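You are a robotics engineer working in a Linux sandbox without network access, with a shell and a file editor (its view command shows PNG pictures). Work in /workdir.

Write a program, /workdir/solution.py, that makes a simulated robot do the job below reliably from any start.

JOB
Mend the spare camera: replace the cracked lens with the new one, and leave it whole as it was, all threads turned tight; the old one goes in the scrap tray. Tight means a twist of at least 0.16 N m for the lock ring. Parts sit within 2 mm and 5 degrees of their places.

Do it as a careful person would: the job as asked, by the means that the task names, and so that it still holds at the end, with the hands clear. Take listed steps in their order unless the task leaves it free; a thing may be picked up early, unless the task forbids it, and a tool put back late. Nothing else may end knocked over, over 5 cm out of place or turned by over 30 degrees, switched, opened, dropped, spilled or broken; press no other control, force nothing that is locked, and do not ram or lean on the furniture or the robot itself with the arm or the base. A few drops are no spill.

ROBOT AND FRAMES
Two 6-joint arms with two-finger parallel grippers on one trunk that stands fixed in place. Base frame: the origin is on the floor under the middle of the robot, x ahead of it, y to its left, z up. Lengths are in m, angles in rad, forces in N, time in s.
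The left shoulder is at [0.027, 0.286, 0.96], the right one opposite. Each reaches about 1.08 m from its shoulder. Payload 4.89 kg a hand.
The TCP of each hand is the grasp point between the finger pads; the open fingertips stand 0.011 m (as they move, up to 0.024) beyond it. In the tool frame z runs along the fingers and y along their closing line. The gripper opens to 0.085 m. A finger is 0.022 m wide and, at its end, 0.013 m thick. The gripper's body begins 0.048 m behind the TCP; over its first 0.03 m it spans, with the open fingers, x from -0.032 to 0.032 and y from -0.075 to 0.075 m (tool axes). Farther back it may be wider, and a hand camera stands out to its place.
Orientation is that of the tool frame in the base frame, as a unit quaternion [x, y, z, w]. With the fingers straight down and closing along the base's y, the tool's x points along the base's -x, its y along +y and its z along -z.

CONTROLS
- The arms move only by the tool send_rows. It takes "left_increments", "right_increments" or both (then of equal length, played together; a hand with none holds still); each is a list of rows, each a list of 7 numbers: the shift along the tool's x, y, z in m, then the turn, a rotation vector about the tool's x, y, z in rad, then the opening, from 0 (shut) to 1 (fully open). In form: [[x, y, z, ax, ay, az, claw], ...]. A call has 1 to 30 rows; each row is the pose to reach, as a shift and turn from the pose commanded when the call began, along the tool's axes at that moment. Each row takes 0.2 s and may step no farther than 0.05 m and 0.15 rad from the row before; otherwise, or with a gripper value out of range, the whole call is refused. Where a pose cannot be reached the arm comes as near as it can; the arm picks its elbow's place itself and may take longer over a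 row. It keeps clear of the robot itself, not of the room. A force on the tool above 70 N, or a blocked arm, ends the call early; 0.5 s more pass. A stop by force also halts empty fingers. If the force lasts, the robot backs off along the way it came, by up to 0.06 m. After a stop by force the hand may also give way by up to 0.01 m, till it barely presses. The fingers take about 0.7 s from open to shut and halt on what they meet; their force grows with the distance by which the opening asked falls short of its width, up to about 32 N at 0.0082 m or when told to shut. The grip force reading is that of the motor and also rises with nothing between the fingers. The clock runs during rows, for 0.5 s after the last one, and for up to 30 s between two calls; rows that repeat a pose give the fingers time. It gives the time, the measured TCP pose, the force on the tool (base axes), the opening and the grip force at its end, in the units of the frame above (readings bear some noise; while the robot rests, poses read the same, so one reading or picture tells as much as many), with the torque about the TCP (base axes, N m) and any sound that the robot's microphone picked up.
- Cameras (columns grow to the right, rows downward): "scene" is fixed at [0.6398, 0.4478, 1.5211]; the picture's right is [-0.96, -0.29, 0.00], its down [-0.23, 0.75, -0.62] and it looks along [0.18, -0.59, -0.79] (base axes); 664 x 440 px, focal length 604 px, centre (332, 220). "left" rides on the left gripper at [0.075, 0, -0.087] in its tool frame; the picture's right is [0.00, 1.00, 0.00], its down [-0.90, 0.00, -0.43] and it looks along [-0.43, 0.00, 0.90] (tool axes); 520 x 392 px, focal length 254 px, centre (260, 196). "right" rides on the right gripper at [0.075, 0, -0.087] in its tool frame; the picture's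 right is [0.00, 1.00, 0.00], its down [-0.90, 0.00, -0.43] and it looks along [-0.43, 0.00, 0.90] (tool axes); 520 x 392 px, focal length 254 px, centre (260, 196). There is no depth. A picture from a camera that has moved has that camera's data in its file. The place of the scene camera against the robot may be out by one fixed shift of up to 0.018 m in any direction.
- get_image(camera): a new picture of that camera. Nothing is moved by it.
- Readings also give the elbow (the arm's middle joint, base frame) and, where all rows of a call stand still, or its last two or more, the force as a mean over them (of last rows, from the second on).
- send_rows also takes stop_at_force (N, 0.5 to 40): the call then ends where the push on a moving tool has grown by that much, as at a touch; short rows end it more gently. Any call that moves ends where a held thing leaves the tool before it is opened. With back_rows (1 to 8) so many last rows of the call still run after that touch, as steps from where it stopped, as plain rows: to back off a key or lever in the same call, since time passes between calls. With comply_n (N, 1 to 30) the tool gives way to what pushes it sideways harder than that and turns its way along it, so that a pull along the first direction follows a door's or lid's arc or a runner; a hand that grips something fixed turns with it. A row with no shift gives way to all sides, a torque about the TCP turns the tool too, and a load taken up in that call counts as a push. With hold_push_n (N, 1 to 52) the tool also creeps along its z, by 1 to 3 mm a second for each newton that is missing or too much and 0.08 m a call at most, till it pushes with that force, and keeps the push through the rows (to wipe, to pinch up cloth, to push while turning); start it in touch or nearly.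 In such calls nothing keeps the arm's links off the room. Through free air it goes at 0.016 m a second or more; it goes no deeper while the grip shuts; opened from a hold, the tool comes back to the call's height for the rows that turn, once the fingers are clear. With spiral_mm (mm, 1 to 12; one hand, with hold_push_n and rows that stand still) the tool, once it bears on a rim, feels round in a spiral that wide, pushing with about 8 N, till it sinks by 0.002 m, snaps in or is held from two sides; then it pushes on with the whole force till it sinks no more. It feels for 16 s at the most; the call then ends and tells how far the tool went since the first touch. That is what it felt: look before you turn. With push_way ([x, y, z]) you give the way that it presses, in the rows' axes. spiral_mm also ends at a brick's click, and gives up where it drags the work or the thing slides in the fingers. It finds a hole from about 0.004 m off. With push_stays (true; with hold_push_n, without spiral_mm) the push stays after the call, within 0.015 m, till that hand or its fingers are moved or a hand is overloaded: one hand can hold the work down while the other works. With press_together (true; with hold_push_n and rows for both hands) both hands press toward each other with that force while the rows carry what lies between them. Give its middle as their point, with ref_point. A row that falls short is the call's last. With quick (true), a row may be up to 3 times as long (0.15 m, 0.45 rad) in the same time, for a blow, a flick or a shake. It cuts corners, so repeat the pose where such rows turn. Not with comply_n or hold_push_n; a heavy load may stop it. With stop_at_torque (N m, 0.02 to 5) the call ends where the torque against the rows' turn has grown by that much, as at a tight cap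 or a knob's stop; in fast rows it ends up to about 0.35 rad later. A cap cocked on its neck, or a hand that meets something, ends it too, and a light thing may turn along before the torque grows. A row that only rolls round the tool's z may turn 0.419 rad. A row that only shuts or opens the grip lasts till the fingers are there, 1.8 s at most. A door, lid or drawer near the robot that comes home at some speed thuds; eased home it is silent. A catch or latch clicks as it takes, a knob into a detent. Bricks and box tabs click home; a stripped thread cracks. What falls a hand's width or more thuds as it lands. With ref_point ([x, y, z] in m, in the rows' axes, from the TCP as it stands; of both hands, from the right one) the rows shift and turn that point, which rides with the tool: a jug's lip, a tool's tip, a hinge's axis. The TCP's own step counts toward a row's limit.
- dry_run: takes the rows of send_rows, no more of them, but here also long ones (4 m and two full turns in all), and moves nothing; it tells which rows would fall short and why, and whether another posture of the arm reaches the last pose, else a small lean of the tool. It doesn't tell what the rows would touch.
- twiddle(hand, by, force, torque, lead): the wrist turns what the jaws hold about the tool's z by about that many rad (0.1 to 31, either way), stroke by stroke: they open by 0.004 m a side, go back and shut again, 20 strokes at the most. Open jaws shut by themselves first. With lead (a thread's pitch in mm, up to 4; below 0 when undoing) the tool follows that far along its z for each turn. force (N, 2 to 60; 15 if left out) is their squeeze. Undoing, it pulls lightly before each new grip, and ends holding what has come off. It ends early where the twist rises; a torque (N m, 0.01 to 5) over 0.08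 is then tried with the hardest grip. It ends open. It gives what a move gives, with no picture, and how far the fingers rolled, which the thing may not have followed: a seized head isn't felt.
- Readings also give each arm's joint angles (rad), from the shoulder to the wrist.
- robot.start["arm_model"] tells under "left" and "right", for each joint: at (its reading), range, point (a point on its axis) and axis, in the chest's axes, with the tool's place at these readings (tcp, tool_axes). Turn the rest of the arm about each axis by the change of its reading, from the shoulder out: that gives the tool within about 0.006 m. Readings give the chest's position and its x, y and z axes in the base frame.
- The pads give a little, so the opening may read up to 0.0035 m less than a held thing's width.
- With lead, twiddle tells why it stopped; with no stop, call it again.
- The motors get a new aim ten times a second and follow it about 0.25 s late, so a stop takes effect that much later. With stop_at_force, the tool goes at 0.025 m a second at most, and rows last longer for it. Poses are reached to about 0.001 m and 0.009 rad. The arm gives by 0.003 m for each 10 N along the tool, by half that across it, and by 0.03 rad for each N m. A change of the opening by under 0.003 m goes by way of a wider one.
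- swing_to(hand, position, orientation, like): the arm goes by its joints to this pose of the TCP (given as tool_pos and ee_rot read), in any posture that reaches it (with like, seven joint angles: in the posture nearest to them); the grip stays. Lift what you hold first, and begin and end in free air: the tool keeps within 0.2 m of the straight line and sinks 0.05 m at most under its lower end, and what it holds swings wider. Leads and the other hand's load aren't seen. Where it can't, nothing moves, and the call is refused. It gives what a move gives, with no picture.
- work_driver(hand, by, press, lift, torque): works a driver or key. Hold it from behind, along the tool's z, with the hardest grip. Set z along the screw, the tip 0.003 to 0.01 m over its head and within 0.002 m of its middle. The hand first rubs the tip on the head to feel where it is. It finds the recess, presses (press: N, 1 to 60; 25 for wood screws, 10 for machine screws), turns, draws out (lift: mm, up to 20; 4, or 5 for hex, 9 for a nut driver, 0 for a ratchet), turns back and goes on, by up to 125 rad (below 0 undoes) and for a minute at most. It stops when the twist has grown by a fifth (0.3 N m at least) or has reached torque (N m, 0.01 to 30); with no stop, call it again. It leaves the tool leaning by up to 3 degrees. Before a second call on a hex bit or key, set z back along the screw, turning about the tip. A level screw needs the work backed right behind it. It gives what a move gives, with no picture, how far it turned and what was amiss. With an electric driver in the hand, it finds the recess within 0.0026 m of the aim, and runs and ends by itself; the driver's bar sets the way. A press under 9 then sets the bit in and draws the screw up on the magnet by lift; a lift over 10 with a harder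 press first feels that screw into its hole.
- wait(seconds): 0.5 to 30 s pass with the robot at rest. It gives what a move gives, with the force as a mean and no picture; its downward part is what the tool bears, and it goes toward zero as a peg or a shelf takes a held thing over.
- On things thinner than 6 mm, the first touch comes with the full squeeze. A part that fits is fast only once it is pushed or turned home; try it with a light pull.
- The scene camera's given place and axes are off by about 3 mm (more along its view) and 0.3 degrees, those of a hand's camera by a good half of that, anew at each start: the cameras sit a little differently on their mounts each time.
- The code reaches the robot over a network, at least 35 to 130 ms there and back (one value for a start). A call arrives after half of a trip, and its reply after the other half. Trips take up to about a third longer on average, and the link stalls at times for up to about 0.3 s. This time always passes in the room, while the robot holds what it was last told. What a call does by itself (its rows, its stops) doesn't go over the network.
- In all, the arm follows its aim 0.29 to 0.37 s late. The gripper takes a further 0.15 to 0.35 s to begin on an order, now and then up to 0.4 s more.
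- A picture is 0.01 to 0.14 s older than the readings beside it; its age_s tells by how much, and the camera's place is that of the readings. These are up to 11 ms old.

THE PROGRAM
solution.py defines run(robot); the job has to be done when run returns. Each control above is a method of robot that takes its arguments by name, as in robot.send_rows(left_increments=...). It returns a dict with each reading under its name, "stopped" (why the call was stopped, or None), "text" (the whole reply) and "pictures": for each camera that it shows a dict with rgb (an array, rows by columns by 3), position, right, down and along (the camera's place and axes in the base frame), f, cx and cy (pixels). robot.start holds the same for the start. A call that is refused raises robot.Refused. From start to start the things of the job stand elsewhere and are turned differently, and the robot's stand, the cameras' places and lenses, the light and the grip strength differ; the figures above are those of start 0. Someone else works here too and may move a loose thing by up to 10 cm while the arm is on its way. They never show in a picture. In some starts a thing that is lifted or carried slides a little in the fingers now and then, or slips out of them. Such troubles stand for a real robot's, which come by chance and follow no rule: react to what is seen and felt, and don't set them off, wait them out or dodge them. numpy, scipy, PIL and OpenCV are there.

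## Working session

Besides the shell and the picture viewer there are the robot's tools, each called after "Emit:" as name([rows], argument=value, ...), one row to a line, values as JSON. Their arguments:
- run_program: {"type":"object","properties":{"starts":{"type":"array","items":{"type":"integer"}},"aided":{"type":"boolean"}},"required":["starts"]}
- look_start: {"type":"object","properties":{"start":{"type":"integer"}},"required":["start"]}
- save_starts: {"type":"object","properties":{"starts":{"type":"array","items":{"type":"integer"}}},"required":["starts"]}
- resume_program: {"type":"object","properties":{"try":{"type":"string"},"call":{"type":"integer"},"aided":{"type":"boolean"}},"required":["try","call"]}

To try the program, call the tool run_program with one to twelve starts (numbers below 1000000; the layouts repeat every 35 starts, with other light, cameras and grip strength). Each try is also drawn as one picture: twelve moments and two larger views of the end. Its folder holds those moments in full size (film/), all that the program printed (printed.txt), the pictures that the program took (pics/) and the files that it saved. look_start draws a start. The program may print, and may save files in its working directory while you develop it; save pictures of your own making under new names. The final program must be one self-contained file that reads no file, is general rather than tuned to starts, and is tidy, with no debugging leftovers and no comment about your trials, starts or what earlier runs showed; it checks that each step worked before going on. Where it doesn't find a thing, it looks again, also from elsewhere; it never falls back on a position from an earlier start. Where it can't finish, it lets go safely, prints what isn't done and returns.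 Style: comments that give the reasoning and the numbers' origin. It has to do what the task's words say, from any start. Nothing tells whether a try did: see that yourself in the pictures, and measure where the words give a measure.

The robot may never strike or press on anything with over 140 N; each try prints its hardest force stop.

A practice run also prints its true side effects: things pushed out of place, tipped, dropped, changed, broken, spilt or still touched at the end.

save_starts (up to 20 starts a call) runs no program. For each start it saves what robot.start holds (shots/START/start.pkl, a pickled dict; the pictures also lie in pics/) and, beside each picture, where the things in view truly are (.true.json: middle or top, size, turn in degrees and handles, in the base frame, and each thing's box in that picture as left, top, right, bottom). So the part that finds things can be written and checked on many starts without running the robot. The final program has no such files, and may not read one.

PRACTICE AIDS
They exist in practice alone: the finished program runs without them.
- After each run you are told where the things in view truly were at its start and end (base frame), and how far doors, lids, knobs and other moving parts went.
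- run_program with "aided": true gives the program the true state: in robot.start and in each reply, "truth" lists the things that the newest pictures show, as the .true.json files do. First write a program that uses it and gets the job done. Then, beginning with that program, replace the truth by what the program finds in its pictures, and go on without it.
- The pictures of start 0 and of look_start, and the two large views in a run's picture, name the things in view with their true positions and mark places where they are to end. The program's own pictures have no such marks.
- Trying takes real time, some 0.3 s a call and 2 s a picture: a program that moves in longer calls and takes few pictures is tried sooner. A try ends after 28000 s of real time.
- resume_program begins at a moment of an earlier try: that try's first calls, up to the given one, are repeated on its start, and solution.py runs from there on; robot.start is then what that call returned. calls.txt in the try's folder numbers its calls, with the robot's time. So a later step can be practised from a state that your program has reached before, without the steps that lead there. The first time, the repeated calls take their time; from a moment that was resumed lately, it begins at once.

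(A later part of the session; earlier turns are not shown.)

Emit:
run_program(starts=[3,6,10,13,4,30], aided=true)

```text
start 3: the program ran to its end; ended at 438 s after 139 calls; force stops 0; side effects: none; picture: runs/020_start3/film.png
truly, at the start (base frame, m): new lens middle [0.825, -0.205, 0.764], turned 8.0 degrees; lens hood middle [0.88, -0.09, 0.809], turned -90.0 degrees; lock ring middle [0.88, -0.09, 0.799], turned -90.0 degrees; cracked lens middle [0.88, -0.09, 0.797], turned -90.0 degrees; scrap tray top [0.91, 0.08, 0.754], turned -90.0 degrees; scrap tray middle [0.91, 0.08, 0.761], turned -90.0 degrees
truly, at the end (base frame, m): new lens middle [0.88, -0.09, 0.797], turned 0.0 degrees; lens hood middle [0.88, -0.09, 0.809], turned -90.0 degrees; lock ring middle [0.88, -0.09, 0.799], turned -111.0 degrees; cracked lens middle [0.906, 0.082, 0.768], turned -87.0 degrees; scrap tray top [0.91, 0.08, 0.754], turned -90.0 degrees

start 6: the program ran to its end; ended at 457 s after 143 calls; force stops 0; side effects: none; picture: runs/020_start6/film.png
truly, at the start (base frame, m): new lens middle [0.927, -0.235, 0.764], turned -6.0 degrees; lens hood middle [0.88, -0.14, 0.809], turned -90.0 degrees; lock ring middle [0.88, -0.14, 0.799], turned -90.0 degrees; cracked lens middle [0.88, -0.14, 0.797], turned -90.0 degrees; scrap tray top [0.91, 0.03, 0.754], turned -90.0 degrees
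truly, at the end (base frame, m): new lens middle [0.88, -0.14, 0.797], turned 32.0 degrees; lens hood middle [0.88, -0.14, 0.809], turned -93.0 degrees; lock ring middle [0.88, -0.14, 0.799], turned -107.0 degrees; cracked lens middle [0.906, 0.032, 0.768], turned -94.0 degrees; scrap tray top [0.91, 0.03, 0.754], turned -90.0 degrees

start 10: the program ran to its end; ended at 449 s after 140 calls; force stops 0; side effects: none; picture: runs/020_start10/film.png
truly, at the start (base frame, m): new lens middle [0.888, -0.249, 0.764], turned -157.0 degrees; lens hood middle [0.83, -0.04, 0.809], turned -90.0 degrees; lock ring middle [0.83, -0.04, 0.799], turned -90.0 degrees; cracked lens middle [0.83, -0.04, 0.797], turned -90.0 degrees; scrap tray top [0.86, 0.13, 0.754], turned -90.0 degrees
truly, at the end (base frame, m): new lens middle [0.83, -0.041, 0.797], turned -150.0 degrees; lens hood middle [0.83, -0.041, 0.809], turned -77.0 degrees; lock ring middle [0.83, -0.04, 0.799], turned -21.0 degrees; cracked lens middle [0.863, 0.132, 0.768], turned -90.0 degrees; scrap tray top [0.86, 0.13, 0.754], turned -90.0 degrees

start 13: the program ran to its end; ended at 454 s after 142 calls; force stops 0; side effects: none; picture: runs/020_start13/film.png
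truly, at the start (base frame, m): new lens middle [0.762, -0.134, 0.764], turned -28.0 degrees; lens hood middle [0.78, -0.04, 0.809], turned -90.0 degrees; lock ring middle [0.78, -0.04, 0.799], turned -90.0 degrees; cracked lens middle [0.78, -0.04, 0.797], turned -90.0 degrees; scrap tray top [0.769, 0.053, 0.757], turned 171.0 degrees; scrap tray middle [0.769, 0.053, 0.764], turned 171.0 degrees
truly, at the end (base frame, m): new lens middle [0.78, -0.04, 0.797], turned -77.0 degrees; lens hood middle [0.78, -0.04, 0.809], turned -83.0 degrees; lock ring middle [0.78, -0.04, 0.799], turned -92.0 degrees; cracked lens middle [0.772, 0.053, 0.771], turned -9.0 degrees; scrap tray top [0.769, 0.053, 0.757], turned 171.0 degrees

start 4: the program ran to its end; ended at 447 s after 142 calls; force stops 0; side effects: none; picture: runs/020_start4/film.png
truly, at the start (base frame, m): new lens middle [0.724, -0.151, 0.764], turned -165.0 degrees; lens hood middle [0.73, -0.04, 0.809], turned -90.0 degrees; lock ring middle [0.73, -0.04, 0.799], turned -90.0 degrees; cracked lens middle [0.73, -0.04, 0.797], turned -90.0 degrees; scrap tray top [0.76, 0.13, 0.754], turned -90.0 degrees; scrap tray middle [0.76, 0.13, 0.761], turned -90.0 degrees; computer mouse middle [0.92, -0.215, 0.769], turned -82.0 degrees
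truly, at the end (base frame, m): new lens middle [0.731, -0.04, 0.797], turned -113.0 degrees; lens hood middle [0.73, -0.04, 0.809], turned -69.0 degrees; lock ring middle [0.73, -0.04, 0.799], turned -97.0 degrees; cracked lens middle [0.76, 0.132, 0.768], turned -90.0 degrees; scrap tray top [0.76, 0.13, 0.754], turned -90.0 degrees

start 30: the program ran to its end; ended at 438 s after 138 calls; force stops 0; side effects: none; picture: runs/020_start30/film.png
truly, at the start (base frame, m): new lens middle [0.808, -0.08, 0.764], turned 176.0 degrees; lens hood middle [0.88, 0.06, 0.809], turned -90.0 degrees; lock ring middle [0.88, 0.06, 0.799], turned -90.0 degrees; cracked lens middle [0.88, 0.06, 0.797], turned -90.0 degrees; scrap tray top [0.91, 0.23, 0.754], turned -90.0 degrees; scrap tray middle [0.91, 0.23, 0.761], turned -90.0 degrees
truly, at the end (base frame, m): new lens middle [0.88, 0.06, 0.797], turned 161.0 degrees; lens hood middle [0.88, 0.06, 0.809], turned -135.0 degrees; lock ring middle [0.88, 0.06, 0.799], turned -103.0 degrees; cracked lens middle [0.911, 0.229, 0.768], turned -90.0 degrees; scrap tray top [0.91, 0.23, 0.754], turned -90.0 degrees
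```

```bash
cd /workdir && wc -l dev/p*.py && cat dev/mk.sh && cat dev/p1_vision.py
```

```text
  491 dev/p1_vision.py
  197 dev/p2_arm.py
  559 dev/p3_job.py
   41 dev/p9_log.py
 1288 total
cd /workdir
if [ "$1" = final ]; then cat dev/p1_vision.py dev/p2_arm.py dev/p3_job.py | grep -v '# DEV$' > solution.py
else cat dev/p1_vision.py dev/p2_arm.py dev/p3_job.py dev/p9_log.py $1 > solution.py; fi
python3 -m py_compile solution.py
"""Replace the cracked lens of the spare camera.

The camera is bolted to the desk, looking up. Its lens stands loose in the bore
of a threaded neck; the orange hood sits over the lens; the blue lock ring
passes over the hood and clamps the hood's flange to the neck. So: unscrew the
ring, set ring and hood aside, put the old lens in the tray, then seat the new
lens, the hood and the ring, and turn the ring tight.

All places come from pictures. Lengths are in m, angles in rad, forces in N.
"""
from dataclasses import dataclass, replace
from itertools import islice

import cv2
import numpy as np
from scipy.ndimage import map_coordinates
from scipy.optimize import least_squares
from scipy.spatial.transform import Rotation

UP = np.array([0.0, 0.0, 1.0])


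# --------------------------------------------------------------------------
# The parts
# --------------------------------------------------------------------------

@dataclass(frozen=True)
class Part:
    """A round part. Its place is its foot, the middle of its underside.

    Sizes are the parts' own, as measured in close pictures. The circles
    (radius, height over the foot) are the edges that bound its coloured area.
    """
    name: str
    colour: str
    height: float
    width: float    # across the place where the fingers hold it
    outer: tuple    # circles of its outline
    inner: tuple    # circles of the hole seen through it
    grip: float     # TCP over the foot when held
    entry: float    # foot over the desk where it first meets the camera
    seat: float     # foot over the desk where it comes to rest on the camera


# The fingertips reach 0.021 past the TCP at the ring's width and 0.024 at the
# lens's. The grips keep them 3 mm above the desk (ring), the flange (hood) or
# the neck (lens), and otherwise cover as much of the part as they can.
RING = Part("lock ring", "blue", 0.015, 0.0495,
            ((0.0243, 0.015), (0.0243, 0.0)), ((0.0177, 0.015), (0.0207, 0.0)),
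            grip=0.0235, entry=0.073, seat=0.0457)
HOOD = Part("lens hood", "orange", 0.028, 0.035,
            ((0.0175, 0.028), (0.0198, 0.0)), ((0.0155, 0.028), (0.0105, 0.0172)),
            grip=0.030, entry=0.061, seat=0.045)
# Only the lens's chrome rim stands out from the dark desk.
OLD_LENS, NEW_LENS = (
    Part(name, "chrome", 0.028, 0.028,
         ((0.0134, 0.028), (0.0134, 0.0265)), ((0.011, 0.028),),
         grip=0.0385, entry=0.045, seat=0.033)
    for name in ("cracked lens", "new lens"))

RING_HOME = 0.0412      # the ring's foot over the desk when it is screwed down
RING_LIP = 0.0077       # the underside of the ring's inner lip, over its foot
THREAD_PITCH = 1.5      # mm a turn
BODY_TOP = 0.031        # the camera's housing, round the neck
TRAY_SIZE = (0.100, 0.075)
TRAY_RIM, TRAY_FLOOR = 0.022, 0.004

# On the whole camera the ring hides the hood's flange and the hood the ring's hole.
MOUNTED_HOOD = replace(HOOD, outer=((0.0175, 0.028), (0.0175, 0.0112)))
MOUNTED_RING = replace(RING, inner=(), seat=RING_HOME)

# Hue range (degrees) and least saturation of the three plastics, wide enough
# for the cameras' colour casts. The lens's navy glass lies above 232 degrees.
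COLOURS = {"orange": (12, 42, 0.5), "blue": (205, 232, 0.36), "red": (-15, 10, 0.42)}


# --------------------------------------------------------------------------
# Pictures
# --------------------------------------------------------------------------

def unit(vector):
    return vector / np.linalg.norm(vector, axis=-1, keepdims=True)


def sample(image, pixels):
    return map_coordinates(image, [pixels[..., 1], pixels[..., 0]], order=1, mode="nearest")


class View:
    """A picture with its camera. `mount` is the camera's shift and turn
    against its given place, in its own axes; rows from `clear_rows` on may
    show the fingers."""

    def __init__(self, picture, mount=np.zeros(6), clear_rows=None):
        self.rgb = np.asarray(picture["rgb"], np.float32)
        self.hsv = cv2.cvtColor(self.rgb / 255, cv2.COLOR_RGB2HSV)
        self.given_place = np.array(picture["position"], float)
        self.given_axes = np.array([picture[k] for k in ("right", "down", "along")], float)
        self.focal = picture["f"]
        self.centre = np.array([picture["cx"], picture["cy"]]) - 0.5
        self.size = np.array(self.rgb.shape[1::-1])
        self.clear_rows = clear_rows or self.size[1]
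        self.set_mount(mount)

    def set_mount(self, mount):
        self.place = self.given_place + mount[:3] @ self.given_axes
        self.axes = Rotation.from_rotvec(mount[3:]).as_matrix().T @ self.given_axes

    def project(self, points):
        local = (points - self.place) @ self.axes.T
        return self.focal * local[..., :2] / np.maximum(local[..., 2:], 1e-3) + self.centre

    def ray(self, pixels):
        flat = (np.asarray(pixels, float) - self.centre) / self.focal
        return unit(flat @ self.axes[:2] + self.axes[2])

    def on_plane(self, pixels, z):
        ray = self.ray(pixels)
        return self.place + ray * (z - self.place[2]) / np.minimum(ray[..., 2:], -1e-3)

    def shows(self, pixels, margin=0):
        return np.all((pixels >= margin) & (pixels <= self.size - 1 - margin), axis=-1)

    def mask(self, colour):
        low, high, saturation = COLOURS[colour]
        hue = (self.hsv[..., 0] + 60) % 360 - 60
        return ((hue >= low) & (hue <= high) & (self.hsv[..., 1] > saturation)
                & (self.hsv[..., 2] > 0.12)).astype(np.uint8)

    def contrast(self, colour):
        """A picture that is high on the part and mixes linearly across its edge."""
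        if colour == "chrome":
            return self.rgb.mean(axis=2)
        warmth = self.rgb[..., 0] - self.rgb[..., 2]
        return warmth if colour == "orange" else -warmth

    def blobs(self, colour, least=20):
        """The pixels of each patch of that colour, the largest first."""
        mask = cv2.morphologyEx(self.mask(colour), cv2.MORPH_CLOSE, np.ones((3, 3), np.uint8))
        count, labels, stats, _ = cv2.connectedComponentsWithStats(mask)
        large = [i for i in range(1, count) if stats[i, cv2.CC_STAT_AREA] >= least]
        large.sort(key=lambda i: -stats[i, cv2.CC_STAT_AREA])
        return [np.argwhere(labels == i)[:, ::-1].astype(np.float32) for i in large[:12]]

    def from_above(self, image, grid):
        """The image laid over a grid of points, and which of them it shows."""
        pixels = self.project(grid).astype(np.float32)
        seen = self.shows(pixels, 2) & (pixels[..., 1] < self.clear_rows)
        return cv2.remap(image, pixels[..., 0], pixels[..., 1], cv2.INTER_LINEAR,
                         borderMode=cv2.BORDER_REPLICATE), seen


def level_grid(middle, z, reach, cell):
    steps = np.arange(-reach, reach + cell / 2, cell)
    x, y = np.meshgrid(middle[0] + steps, middle[1] + steps, indexing="ij")
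    return np.dstack([x, y, np.full_like(x, z)])


# --------------------------------------------------------------------------
# Fitting a round part to its edges
# --------------------------------------------------------------------------

ANGLES = np.linspace(0, 2 * np.pi, 72, endpoint=False)
CIRCLE = np.column_stack([np.cos(ANGLES), np.sin(ANGLES), np.zeros(len(ANGLES))])


@dataclass
class Pose:
    foot: np.ndarray
    axis: np.ndarray
    quality: float = 0.0    # share of the outline that lies on a matching edge

    def place(self, points):
        """Points given about the part's foot and axis, in the base frame."""
        side = unit(np.cross(self.axis, np.eye(3)[np.argmin(np.abs(self.axis))]))
        return self.foot + points @ np.array([side, np.cross(self.axis, side), self.axis])

    def moved(self, shift, turn=np.zeros(3)):
        return Pose(self.foot + shift, Rotation.from_rotvec(turn).apply(self.axis))

    @property
    def tilt(self):
        return np.arccos(np.clip(self.axis[2], -1, 1))


def outline(view, part, pose):
    """The points of the part's circles that bound it in this view (base frame),
    and their normals in the picture, pointing off the part."""
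    circles = [(radius, height, side) for side, group in ((1, part.outer), (-1, part.inner))
               for radius, height in group]
    points = np.array([pose.place(CIRCLE * r + UP * h) for r, h, _ in circles])
    pixels = view.project(points)
    along = np.roll(pixels, -1, axis=1) - np.roll(pixels, 1, axis=1)
    normals = unit(along[..., ::-1] * [1, -1] + 1e-9)
    bounds = np.zeros(points.shape[:2], bool)
    hull = cv2.convexHull(pixels[:len(part.outer)].reshape(-1, 2).astype(np.float32),
                          returnPoints=False)
    bounds.ravel()[hull.ravel()] = True
    for i, (_, _, side) in enumerate(circles):
        normals[i] *= side * np.sign(np.sum(normals[i] * (pixels[i] - pixels[i].mean(axis=0))))
        if side < 0:
            # The hole's border is where the sight line passes through all inner circles.
            bounds[i] = True
            rays = points[i] - view.place
            for radius, height in part.inner:
                middle = pose.foot + pose.axis * height
                depth = ((middle - view.place) @ pose.axis) / (rays @ pose.axis + 1e-12)
                off_axis = np.linalg.norm(view.place + rays * depth[:, None] - middle, axis=1)
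                bounds[i] &= off_axis < radius + 1e-6
    return points[bounds], normals[bounds]


def find_edges(view, part, pose, reach):
    """Where the picture shows the part's edge within `reach` pixels of its
    outline: model points, edge pixels, normals, and the outline's point count."""
    points, normals = outline(view, part, pose)
    pixels = view.project(points)
    steps = np.arange(-reach - 1, reach + 1.01, 0.25)
    profiles = sample(view.contrast(part.colour),
                      pixels[:, None] + steps[:, None] * normals[:, None])
    drop = profiles[:, :-8] - profiles[:, 8:]       # over two pixels
    peak = drop.argmax(axis=1)
    index = np.arange(drop.shape[1])
    weight = np.clip(drop - 0.6 * drop.max(axis=1, keepdims=True), 0, None)
    weight *= np.abs(index - peak[:, None]) <= 6
    edges = pixels + normals * (weight @ steps[4:-4] / (weight.sum(axis=1) + 1e-9))[:, None]
    # A step of 12 grey levels is well above the cameras' grain.
    good = (drop.max(axis=1) > 12) & (peak > 0) & (peak < index[-1]) & view.shows(edges, 2)
    if part.colour != "chrome":
        mask = view.mask(part.colour).astype(np.float32)
        good &= sample(mask, edges - 2 * normals) > 0.5
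    return points[good], edges[good], normals[good], len(points)


def misfit(view, points, edges, normals):
    return np.sum((view.project(points) - edges) * normals, axis=1)


def best_shift(view, part, pose, shifts):
    """The pose moved by the one of these shifts that lays its outline best on edges."""
    points, normals = outline(view, part, pose)
    pixels = view.project(points + shifts[:, None])
    image = view.contrast(part.colour)
    drop = sample(image, pixels - 1.5 * normals) - sample(image, pixels + 1.5 * normals)
    return pose.moved(shifts[np.clip(drop, -20, 40).sum(axis=1).argmax()])


def shifts_in_plane(first, second, reach, step=0.001):
    steps = np.arange(-reach, reach + step / 2, step)
    return (steps[:, None, None] * first + steps[:, None] * second).reshape(-1, 3)


def fit(view, part, guess, slack, frame=np.eye(3)):
    """The part's pose near a guess. `slack` is how far the guess may be out:
    three shifts and two tilts, along and about the rows of `frame`."""
    slack = np.asarray(slack, float)

    def pose_at(values):
        change = values * slack
        return guess.moved(change[:3] @ frame, change[3:] @ frame[:2])

    values = np.zeros(5)
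    for reach in (4, 2.5, 1.5):
        start = pose_at(values)
        points, edges, normals, total = find_edges(view, part, start, reach)
        if len(points) < 15:
            return Pose(guess.foot, guess.axis)

        def errors(trial, start=start, points=points, edges=edges, normals=normals):
            pose = pose_at(trial)
            turn = Rotation.from_rotvec(np.cross(start.axis, pose.axis))
            moved = pose.foot + turn.apply(points - start.foot)
            # Neighbouring edge points err together, so the guess counts for more
            # than their 0.3 pixel scatter alone would suggest.
            return np.concatenate([misfit(view, moved, edges, normals), 0.6 * trial])

        result = least_squares(errors, values, loss="soft_l1", f_scale=0.5, max_nfev=15)
        values = result.x
    pose = pose_at(values)
    pose.quality = np.sum(np.abs(result.fun[:-5]) < 1.0) / total
    return pose


def fit_standing(view, part, foot, reach, play=0.0005):
    """The pose of a part that stands within `reach` of `foot`. `play` is the
    doubt about its height; what is not flat on its support may tilt as well."""
    guess = best_shift(view, part, Pose(foot, UP), shifts_in_plane(*np.eye(3)[:2], reach))
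    tilt = min(10 * play, 0.04)
    return fit(view, part, guess, (0.005, 0.005, play, tilt, tilt))


def calibrate(views, base):
    """The spare camera's base (its axis at desk height) and the hand camera's
    mounting error together, from views of the whole camera from several sides.

    A shift of the hand camera turns with the hand and the true place does not,
    which tells the two apart. The mount is good to about 2 mm and 3 mrad.
    """
    slack = np.array([0.01] * 3 + [0.002] * 3 + [0.003] * 3)
    values = np.zeros(9)
    for reach in (8, 5, 2.5, 1.5):
        start = values * slack
        found = []
        for view in views:
            view.set_mount(start[3:])
            for part in (MOUNTED_HOOD, MOUNTED_RING):
                pose = Pose(base + start[:3] + UP * part.seat, UP)
                found.append((view, *find_edges(view, part, pose, reach)))

        def errors(trial, start=start, found=found):
            change = trial * slack
            for view in views:
                view.set_mount(change[3:])
            return np.concatenate(
                [misfit(view, points + change[:3] - start[:3], edges, normals)
                 for view, points, edges, normals, _ in found] + [trial])

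        result = least_squares(errors, values, loss="soft_l1", f_scale=0.5, max_nfev=25)
        values = result.x
    quality = np.sum(np.abs(result.fun[:-9]) < 1.0) / sum(item[-1] for item in found)
    return base + values[:3] * slack[:3], values[3:] * slack[3:], quality


# --------------------------------------------------------------------------
# Finding things
# --------------------------------------------------------------------------

def sight_camera(view):
    """The ray to the spare camera's ring and hood, and their distance as told
    by their size, or None: an orange patch with a blue one of like size round it."""
    best, best_area = None, 0
    rings = view.blobs("blue", 15)
    for hood in view.blobs("orange", 25):
        middle, radius = cv2.minEnclosingCircle(hood)
        for ring in rings:
            ring_middle, ring_radius = cv2.minEnclosingCircle(ring)
            near = np.linalg.norm(np.subtract(middle, ring_middle)) < 1.4 * ring_radius
            both = np.vstack([hood, ring])
            if (near and 0.5 < radius / ring_radius < 1.3 and len(hood) > 1.3 * radius ** 2
                    and view.shows(both, 2).all() and len(both) > best_area):
                best, best_area = both, len(both)
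    if best is None:
        return None
    rays = view.ray(best)
    ray = unit(rays.mean(axis=0))
    level = np.cross(ray, UP)
    level = unit(level) if np.linalg.norm(level) > 0.05 else view.axes[0]
    return ray, RING.width / (np.ptp(rays @ level) + 0.5 / view.focal)


def rough_base(views):
    """The spare camera's base from whichever views show it, or None. A ray is
    good to about 1 % of the distance, a distance from size to about 8 %."""
    weights, pull = np.zeros((3, 3)), np.zeros(3)
    for view in views:
        sighting = sight_camera(view)
        if sighting:
            ray, distance = sighting
            along = np.outer(ray, ray)
            weight = ((np.eye(3) - along) / 0.01 ** 2 + along / 0.08 ** 2) / distance ** 2
            weights += weight
            pull += weight @ (view.place + ray * distance)
    if not weights.any():
        return None
    return np.linalg.solve(weights, pull) - UP * (RING_HOME + RING.height)


def coloured_spots(view, part, z):
    """Feet of the patches of the part's colour and size, if they stand at height z."""
    spots = []
    for blob in view.blobs(part.colour, 60):
        points = view.on_plane(blob, z + part.height / 2)[:, :2].astype(np.float32)
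        middle, radius = cv2.minEnclosingCircle(points)
        if 0.6 < 2 * radius / part.width < 1.9:
            spots.append(np.array([*middle, z]))
    return spots


def lens_spots(view, near, z, reach):
    """Feet of what may be a lens standing at height z: seen from straight above,
    a rim of its size that is brighter than both the glass and the surroundings."""
    grid = level_grid(near, z + NEW_LENS.height, reach + 0.02, 0.001)
    grey, seen = view.from_above(view.contrast("chrome"), grid)

    def at(radius, angle):
        shift = np.float32([[1, 0, radius * np.cos(angle)], [0, 1, radius * np.sin(angle)]])
        return cv2.warpAffine(grey, shift, grey.shape[::-1], borderMode=cv2.BORDER_REPLICATE)

    score = np.zeros_like(grey)
    for angle in ANGLES[::4]:
        rim = at(12.5, angle)       # mm, as the grid's cells
        beside = np.maximum(at(8, angle), at(17, angle))
        score += np.clip((rim - beside) / (rim + 20), -0.15, 0.3) / (0.3 * len(ANGLES[::4]))
    score = cv2.GaussianBlur(score, (0, 0), 1.0) * seen
    spots = []
    for _ in range(20):
        i, j = np.unravel_index(score.argmax(), score.shape)
        if score[i, j] < 0.3:
            break
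        rim = view.project(grid[i, j] + 0.0125 * CIRCLE)
        glass = view.project(grid[i, j] + np.vstack([0.004 * CIRCLE, 0.008 * CIRCLE]))
        blueness = view.contrast("blue") / (view.rgb[..., 2] + 20)
        navy = np.percentile(sample(blueness, glass), 75) - np.median(sample(blueness, rim))
        # A grey rim round a bluer glass: this rules out keys, screws and the plastics.
        if np.median(sample(view.hsv[..., 1], rim)) < 0.45 and navy > 0.08:
            spots.append(grid[i, j] - UP * NEW_LENS.height)
        cv2.circle(score, (int(j), int(i)), 20, 0, -1)
    return spots


def is_cracked(view, pose):
    """Cracks are thin bright lines from the glass's middle outward; a lamp's
    glint is one spot. So count the peaks along two circles on the glass."""
    counts = []
    for radius in (0.005, 0.0075):
        pixels = view.project(pose.place(CIRCLE * radius + UP * (NEW_LENS.height - 0.0005)))
        grey = sample(view.contrast("chrome"), pixels)
        bright = grey - np.maximum(np.roll(grey, 4), np.roll(grey, -4)) > 15
        counts.append(np.sum(bright & ~np.roll(bright, 1)))
    return min(counts) >= 3


@dataclass
class Tray:
    middle: np.ndarray      # at desk height
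    bearing: float          # of its long side

    def contains(self, points, margin=0.0):
        local = Rotation.from_euler("z", -self.bearing).apply(np.reshape(points - self.middle, (-1, 3)))
        inside = np.all(np.abs(local[:, :2]) < np.array(TRAY_SIZE) / 2 - margin, axis=1)
        return inside.reshape(np.shape(points)[:-1])

    def holds_lens(self, view):
        """However it lies, a lens hides over 600 mm2 of the red; half of that counts."""
        grid = level_grid(self.middle, self.middle[2] + 0.8 * TRAY_RIM, 0.065, 0.001)
        plastic, seen = view.from_above(view.mask("red") | view.mask("orange") | view.mask("blue"), grid)
        hidden = (seen & (plastic == 0) & self.contains(grid, 0.007)).astype(np.uint8)
        return cv2.morphologyEx(hidden, cv2.MORPH_OPEN, np.ones((7, 7), np.uint8)).sum() > 300


def sight_tray(view, desk):
    """The scrap tray, a red rectangle of its size, or None."""
    for blob in view.blobs("red", 150):
        # Seen at a slant, the walls widen its outline evenly about half their height.
        points = view.on_plane(blob, desk + 0.6 * TRAY_RIM)[:, :2].astype(np.float32)
        ray = view.ray(blob.mean(axis=0))
        widening = TRAY_RIM * np.linalg.norm(ray[:2]) / max(-ray[2], 0.2)
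        corners = cv2.boxPoints(cv2.minAreaRect(points))
        sides = sorted((corners[1] - corners[0], corners[2] - corners[1]),
                       key=lambda side: -np.linalg.norm(side))
        error = np.linalg.norm(sides, axis=1) - TRAY_SIZE
        if np.all((error > -0.012) & (error < 0.014 + widening)):
            return Tray(np.append(corners.mean(axis=0), desk), np.arctan2(sides[0][1], sides[0][0]))
    return None


class DeskMap:
    """How far each point of the desk is from anything that is not bare desk.

    Bare desk is smooth and colourless, though glare and shadow change its
    brightness, and it is one stretch, which ends at the desk's edge.
    """
    CELL = 0.002

    def __init__(self, views, middle, reach, ignore=None):
        self.grid = level_grid(middle, middle[2], reach, self.CELL)
        bare = np.zeros(self.grid.shape[:2], bool)
        for view in views:
            smooth = cv2.GaussianBlur(view.rgb, (0, 0), 1.2)
            grey = np.log(smooth.mean(axis=2) + 25)
            slope = np.hypot(cv2.Sobel(grey, cv2.CV_32F, 1, 0), cv2.Sobel(grey, cv2.CV_32F, 0, 1)) / 8
            tint = (smooth.max(axis=2) - smooth.min(axis=2)) / (smooth.max(axis=2) + 25)
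            busy = ((slope > 0.022) | (tint > 0.3)).astype(np.uint8)
            if ignore is not None:
                hull = cv2.convexHull(view.project(ignore).astype(np.int32))
                cv2.fillConvexPoly(busy, hull, 0)
                cv2.polylines(busy, [hull], True, 0, 9)
            busy, seen = view.from_above(busy.astype(np.float32), self.grid)
            count, labels = cv2.connectedComponents((seen & (busy < 0.3)).astype(np.uint8),
                                                    connectivity=4)
            # The desk is the largest smooth stretch close to the middle.
            close = np.linalg.norm(self.grid - middle, axis=2) < 0.11
            areas = np.bincount(labels[close], minlength=count)[1:]
            if areas.any():
                bare |= labels == 1 + areas.argmax()
        bare[[0, -1], :] = bare[:, [0, -1]] = False
        self.room = cv2.distanceTransform(bare.astype(np.uint8), cv2.DIST_L2, 5) * self.CELL

    def room_at(self, points):
        cells = (points[..., :2] - self.grid[0, 0, :2]) / self.CELL
        return sample(self.room, cells[..., ::-1])
```

```bash
cd /workdir && cat dev/p2_arm.py && cat dev/p9_log.py
```

```text
# --------------------------------------------------------------------------
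# Moving an arm
# --------------------------------------------------------------------------

class Unfinished(Exception):
    """The job cannot go on; the text says why."""


class Dropped(Exception):
    """The part is no longer between the fingers."""


FULL_OPENING = 0.085
# Shift per 0.2 s row. The arm's error grows with its speed: about 2 mm after
# FAST rows, 0.5 mm after SLOW ones.
FAST, CARRY, BRISK, SLOW = 0.04, 0.02, 0.005, 0.002
TURN_STEP = 0.13            # the limit is 0.15 rad a row
TOUCH = 3.0                 # N; the force readings scatter by 0.5
# From the robot's arm model: upper arm plus forearm, the wrist's sideways and
# forward offsets, and the wrist's centre to the TCP.
ARM_LENGTH, WRIST_SIDEWAYS, WRIST_FORWARD, HAND_LENGTH = 0.817, 0.127, 0.100, 0.242
HAND_CAMERA = np.array([0.075, 0.0, -0.087])
FINGER_ROW = 228            # open fingers show below this row of a hand picture
VANTAGE_ROW = 125           # what lies 0.17 rad off the tool's axis shows in this row


def heading(yaw):
    return np.array([np.cos(yaw), np.sin(yaw), 0.0])


def tool_turn(yaw, lean):
    """Fingers down, then leaned away from the hand camera about their closing
    line, then turned about the vertical. Flat pads hold an upright cylinder at
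    any such lean, and a lean outward lengthens the reach."""
    return Rotation.from_euler("ZY", [yaw, np.pi - lean])


class Arm:
    """One arm. Rows count from the commanded pose, so that pose is tracked here."""

    def __init__(self, robot, hand):
        self.robot, self.hand = robot, hand
        self.side = 1 if hand == "left" else -1
        self.shoulder = (np.array(robot.start["arm_model"][hand]["point"][0])
                         + robot.start["chest position"])
        self.mount = np.zeros(6)
        self.held = None
        self.standing_by = False
        self.reply = robot.start
        self.opening = min(self.read("width"), FULL_OPENING)
        self.take_measured_pose()

    def read(self, name):
        return self.reply[f"{self.hand}_{name}"]

    @property
    def tcp(self):
        return np.array(self.read("tool_pos"))

    @property
    def turn(self):
        return Rotation.from_quat(self.read("ee_rot"))

    @property
    def pose(self):
        """The commanded x, y, z, yaw and lean."""
        return np.array([*self.aim, self.yaw, self.lean])

    def note_command(self, pose):
        self.aim, (self.yaw, self.lean) = pose[:3], pose[3:]
        self.aim_turn = tool_turn(self.yaw, self.lean)

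    def take_measured_pose(self):
        self.aim, self.aim_turn, self.readings = self.tcp, self.turn, 1
        _, closing, fingers = self.turn.as_matrix().T
        yaw = np.arctan2(-closing[0], closing[1])
        # The joints tell which way round the wrist is wound.
        joints = self.read("joint angles")
        wound = self.side * (joints[-1] - joints[0])
        self.yaw = yaw + 2 * np.pi * np.round((wound - yaw) / (2 * np.pi))
        self.lean = np.arctan2(fingers[:2] @ heading(yaw)[:2], -fingers[2])

    def bearing(self, point):
        """The direction of the arm's plane when its wrist is over that point."""
        dx, dy = (point - self.shoulder)[:2]
        return np.arctan2(dy, dx) + self.side * np.arcsin(min(1, WRIST_SIDEWAYS / np.hypot(dx, dy)))

    def spare_reach(self, tcp, yaw=0.0, lean=0.0):
        """How far the arm is from being stretched straight at this pose."""
        fingers = np.sin(lean) * heading(yaw) - np.cos(lean) * UP
        wrist = tcp - HAND_LENGTH * fingers
        outward = heading(self.bearing(wrist))
        offset = wrist - self.shoulder
        link = unit(np.array([-fingers[2], fingers @ outward]))
        return ARM_LENGTH - np.linalg.norm([offset @ outward, offset[2]] - WRIST_FORWARD * link)

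    def send(self, poses, **options):
        back = self.aim_turn.inv()
        rows = [[*back.apply(pose[:3] - self.aim), *(back * tool_turn(*pose[3:])).as_rotvec(),
                 self.opening / FULL_OPENING] for pose in poses]
        if "hold_push_n" in options:
            options["push_way"] = back.apply(-UP).tolist()
        self.reply = self.robot.send_rows(**{f"{self.hand}_increments": np.array(rows).tolist()},
                                          **options)
        stopped = self.reply["stopped"] or ""
        way = poses[-1] - self.pose
        if "row's line" in stopped and np.linalg.norm(way[:3]) > 0.001:
            self.note_command(self.pose + way * ((self.tcp - self.aim) @ way[:3]) / (way[:3] @ way[:3]))
        elif stopped or np.linalg.norm((self.tcp - poses[-1][:3])[:2]) > 0.006:
            self.take_measured_pose()
        else:
            self.note_command(poses[-1])
        # The opening may read 3.5 mm under a held thing's width.
        if self.held and (self.read("width") < self.held.width - 0.006 or "left the tool" in stopped):
            self.held = None
            self.take_measured_pose()
            raise Dropped
        return not stopped

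    def go(self, tcp, yaw=None, lean=None, step=FAST, guard=None, rest=0):
        """Move in a straight line. With `guard` (N) stop at a touch; `rest` rows
        let the arm come to rest for a picture. True if it got there."""
        begin = self.pose
        end = np.array([*tcp, self.yaw if yaw is None else yaw, self.lean if lean is None else lean])
        count = int(np.ceil(max(np.linalg.norm((end - begin)[:3]) / step,
                                np.linalg.norm((end - begin)[3:]) / TURN_STEP, 1)))
        path = [*np.linspace(begin, end, count + 1)[1:]] + [end] * rest
        # At most 20 rows a call, so that no row turns by more than half a circle.
        for first in range(0, len(path), 20):
            poses = path[first:first + 20]
            if not self.send(poses, **({"stop_at_force": guard} if guard else {})):
                return False
            if np.linalg.norm(self.tcp - poses[-1][:3]) > 0.006:
                self.take_measured_pose()
                return False
        if step <= BRISK:
            # After slow rows the readings scatter round the true commanded pose.
            # Their running mean works off the error that stops leave in the tracked one.
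            self.readings = min(self.readings + 1, 8)
            self.aim = self.aim + (self.tcp - self.aim) / self.readings
        return True

    def go_to_height(self, z, **options):
        return self.go([*self.aim[:2], z], **options)

    def set_fingers(self, opening):
        self.opening = min(opening, FULL_OPENING)
        self.send([self.pose] * 2)

    def grasp(self, part):
        """Shut the fingers, and open them again unless what they hold is as wide as the part."""
        self.set_fingers(0.0)
        if abs(self.read("width") - part.width) < 0.004:
            self.held = part
        else:
            self.set_fingers(part.width + 0.014)
        return self.held is not None

    def release(self, gap=0.007):
        self.held = None
        self.set_fingers(self.read("width") + 2 * gap)

    def feel_in(self):
        """Press straight down and circle till the held part finds its fit."""
        self.send([self.pose] * 3, hold_push_n=8, spiral_mm=3)
        self.take_measured_pose()

    def slide(self, tcp, lean):
        """Move sideways while bearing down lightly; the height follows what is below."""
        end = np.array([*tcp, self.yaw, lean])
        self.send(np.linspace(self.pose, end, 9)[1:], hold_push_n=TOUCH)
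        self.aim = np.append(self.aim[:2], self.tcp[2])

    def twiddle(self, by, torque):
        """Turn the ring, following its thread. How far it went, and why it stopped."""
        self.reply = self.robot.twiddle(hand=self.hand, by=by, force=30, torque=torque,
                                        lead=float(np.sign(by) * THREAD_PITCH))
        self.take_measured_pose()
        self.opening = min(self.read("width"), FULL_OPENING)
        return abs(float(self.reply.get("fingers rolled", 0))), self.reply["stopped"] or ""

    def look(self):
        picture = self.robot.get_image(camera=self.hand)["pictures"][self.hand]
        return View(picture, self.mount, FINGER_ROW)

    def vantage(self, point, distance):
        """A pose (tcp, yaw, lean) whose picture shows the point from that far,
        well above the fingers."""
        sight = np.array([-np.sin(0.17), 0.0, np.cos(0.17)])
        for lean in np.arange(0, 1.0, 0.05):
            yaw = self.bearing(point) if lean else 0.0
            tcp = point - tool_turn(yaw, lean).apply(HAND_CAMERA + distance * sight)
            if self.spare_reach(tcp, yaw, lean) > 0.012:
                break
        return tcp, yaw, lean


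import builtins as _b, traceback as _tb
_run = run
_logf = None
def print(*a):
    global _logf
    if _logf is None: _logf = open('log.txt', 'w')
    line = ' '.join(str(x) for x in a)
    _logf.write(line + '\n'); _logf.flush()
    if not line.startswith(('#', '  ', 'Done', 'The camera')): _b.print(line[:400])
class _Log:
    def __init__(s, r):
        s.r=r; s.start=r.start; s.Refused=r.Refused; s.n=0; s.last=r.start; s.h='right'; s.prev={}
    def __getattr__(s, name):
        def call(**kw):
            rep=getattr(s.r,name)(**kw); s.n+=1
            if name=='get_image':
                out=[]
                for x in rep.get('truth') or []:
                    if 'centre' in x and x['name'] in ('new lens','cracked lens','lens hood','lock ring','scrap tray'):
                        k={'new lens':'N','cracked lens':'C','lens hood':'H','lock ring':'R','scrap tray':'T'}[x['name']]
                        v=(tuple(x['centre']),x['tilt'])
                        rel=np.array(x['centre'])-s.last[s.h+'_tool_pos']
                        if s.prev.get(k)!=v: out.append('%s%s t%s y%s'%(k,x['centre'],x['tilt'],x['yaw'])+(' rel%s'%np.round(rel*1e3,1).tolist() if np.linalg.norm(rel)<0.05 else ''))
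                        s.prev[k]=v
                print('#%d pic %s'%(s.n,kw['camera'][0]),' '.join(out).replace(', ',','))
                return rep
            if name=='dry_run': return rep
            h=s.h=kw.get('hand') or ('left' if 'left_increments' in kw else 'right' if 'right_increments' in kw else s.h)
            s.last=rep
            short={'stop_at_force':'sf','hold_push_n':'push','spiral_mm':'sp'}
            opt=' '.join('%s%s'%(short.get(k,k),v) for k,v in kw.items() if not k.endswith('increments') and k not in('hand','push_way','lead','force'))
            ex=[l for l in rep['text'].split('\n') if not l.startswith(('left_','right_','clock','chest','right joints','left joints'))]
            ex=' | '.join(ex).replace("the force on the tool changed by as much as was asked; the commanded pose now lies on the row's line, as far along as the tool got",'TOUCH')
            ex=ex.replace("it sank and bears again, or is held from two sides; the commanded pose is now the measured one",'SANK').replace('tool went since the first touch','went').replace('stopped in ','').replace(' (right hand)','').replace(' (left hand)','')
            print('#%d %s %s t%.0f %s F%.0f,%.0f,%.0f w%.1f %s %s'%(s.n,name[:2],h[0],rep['clock'],','.join('%.1f'%(v*1e3) for v in rep[h+'_tool_pos']),*rep[h+'_ft_force'],rep[h+'_width']*1e3,opt,ex))
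            return rep
        return call
def run(robot):
    _run(_Log(robot))
```

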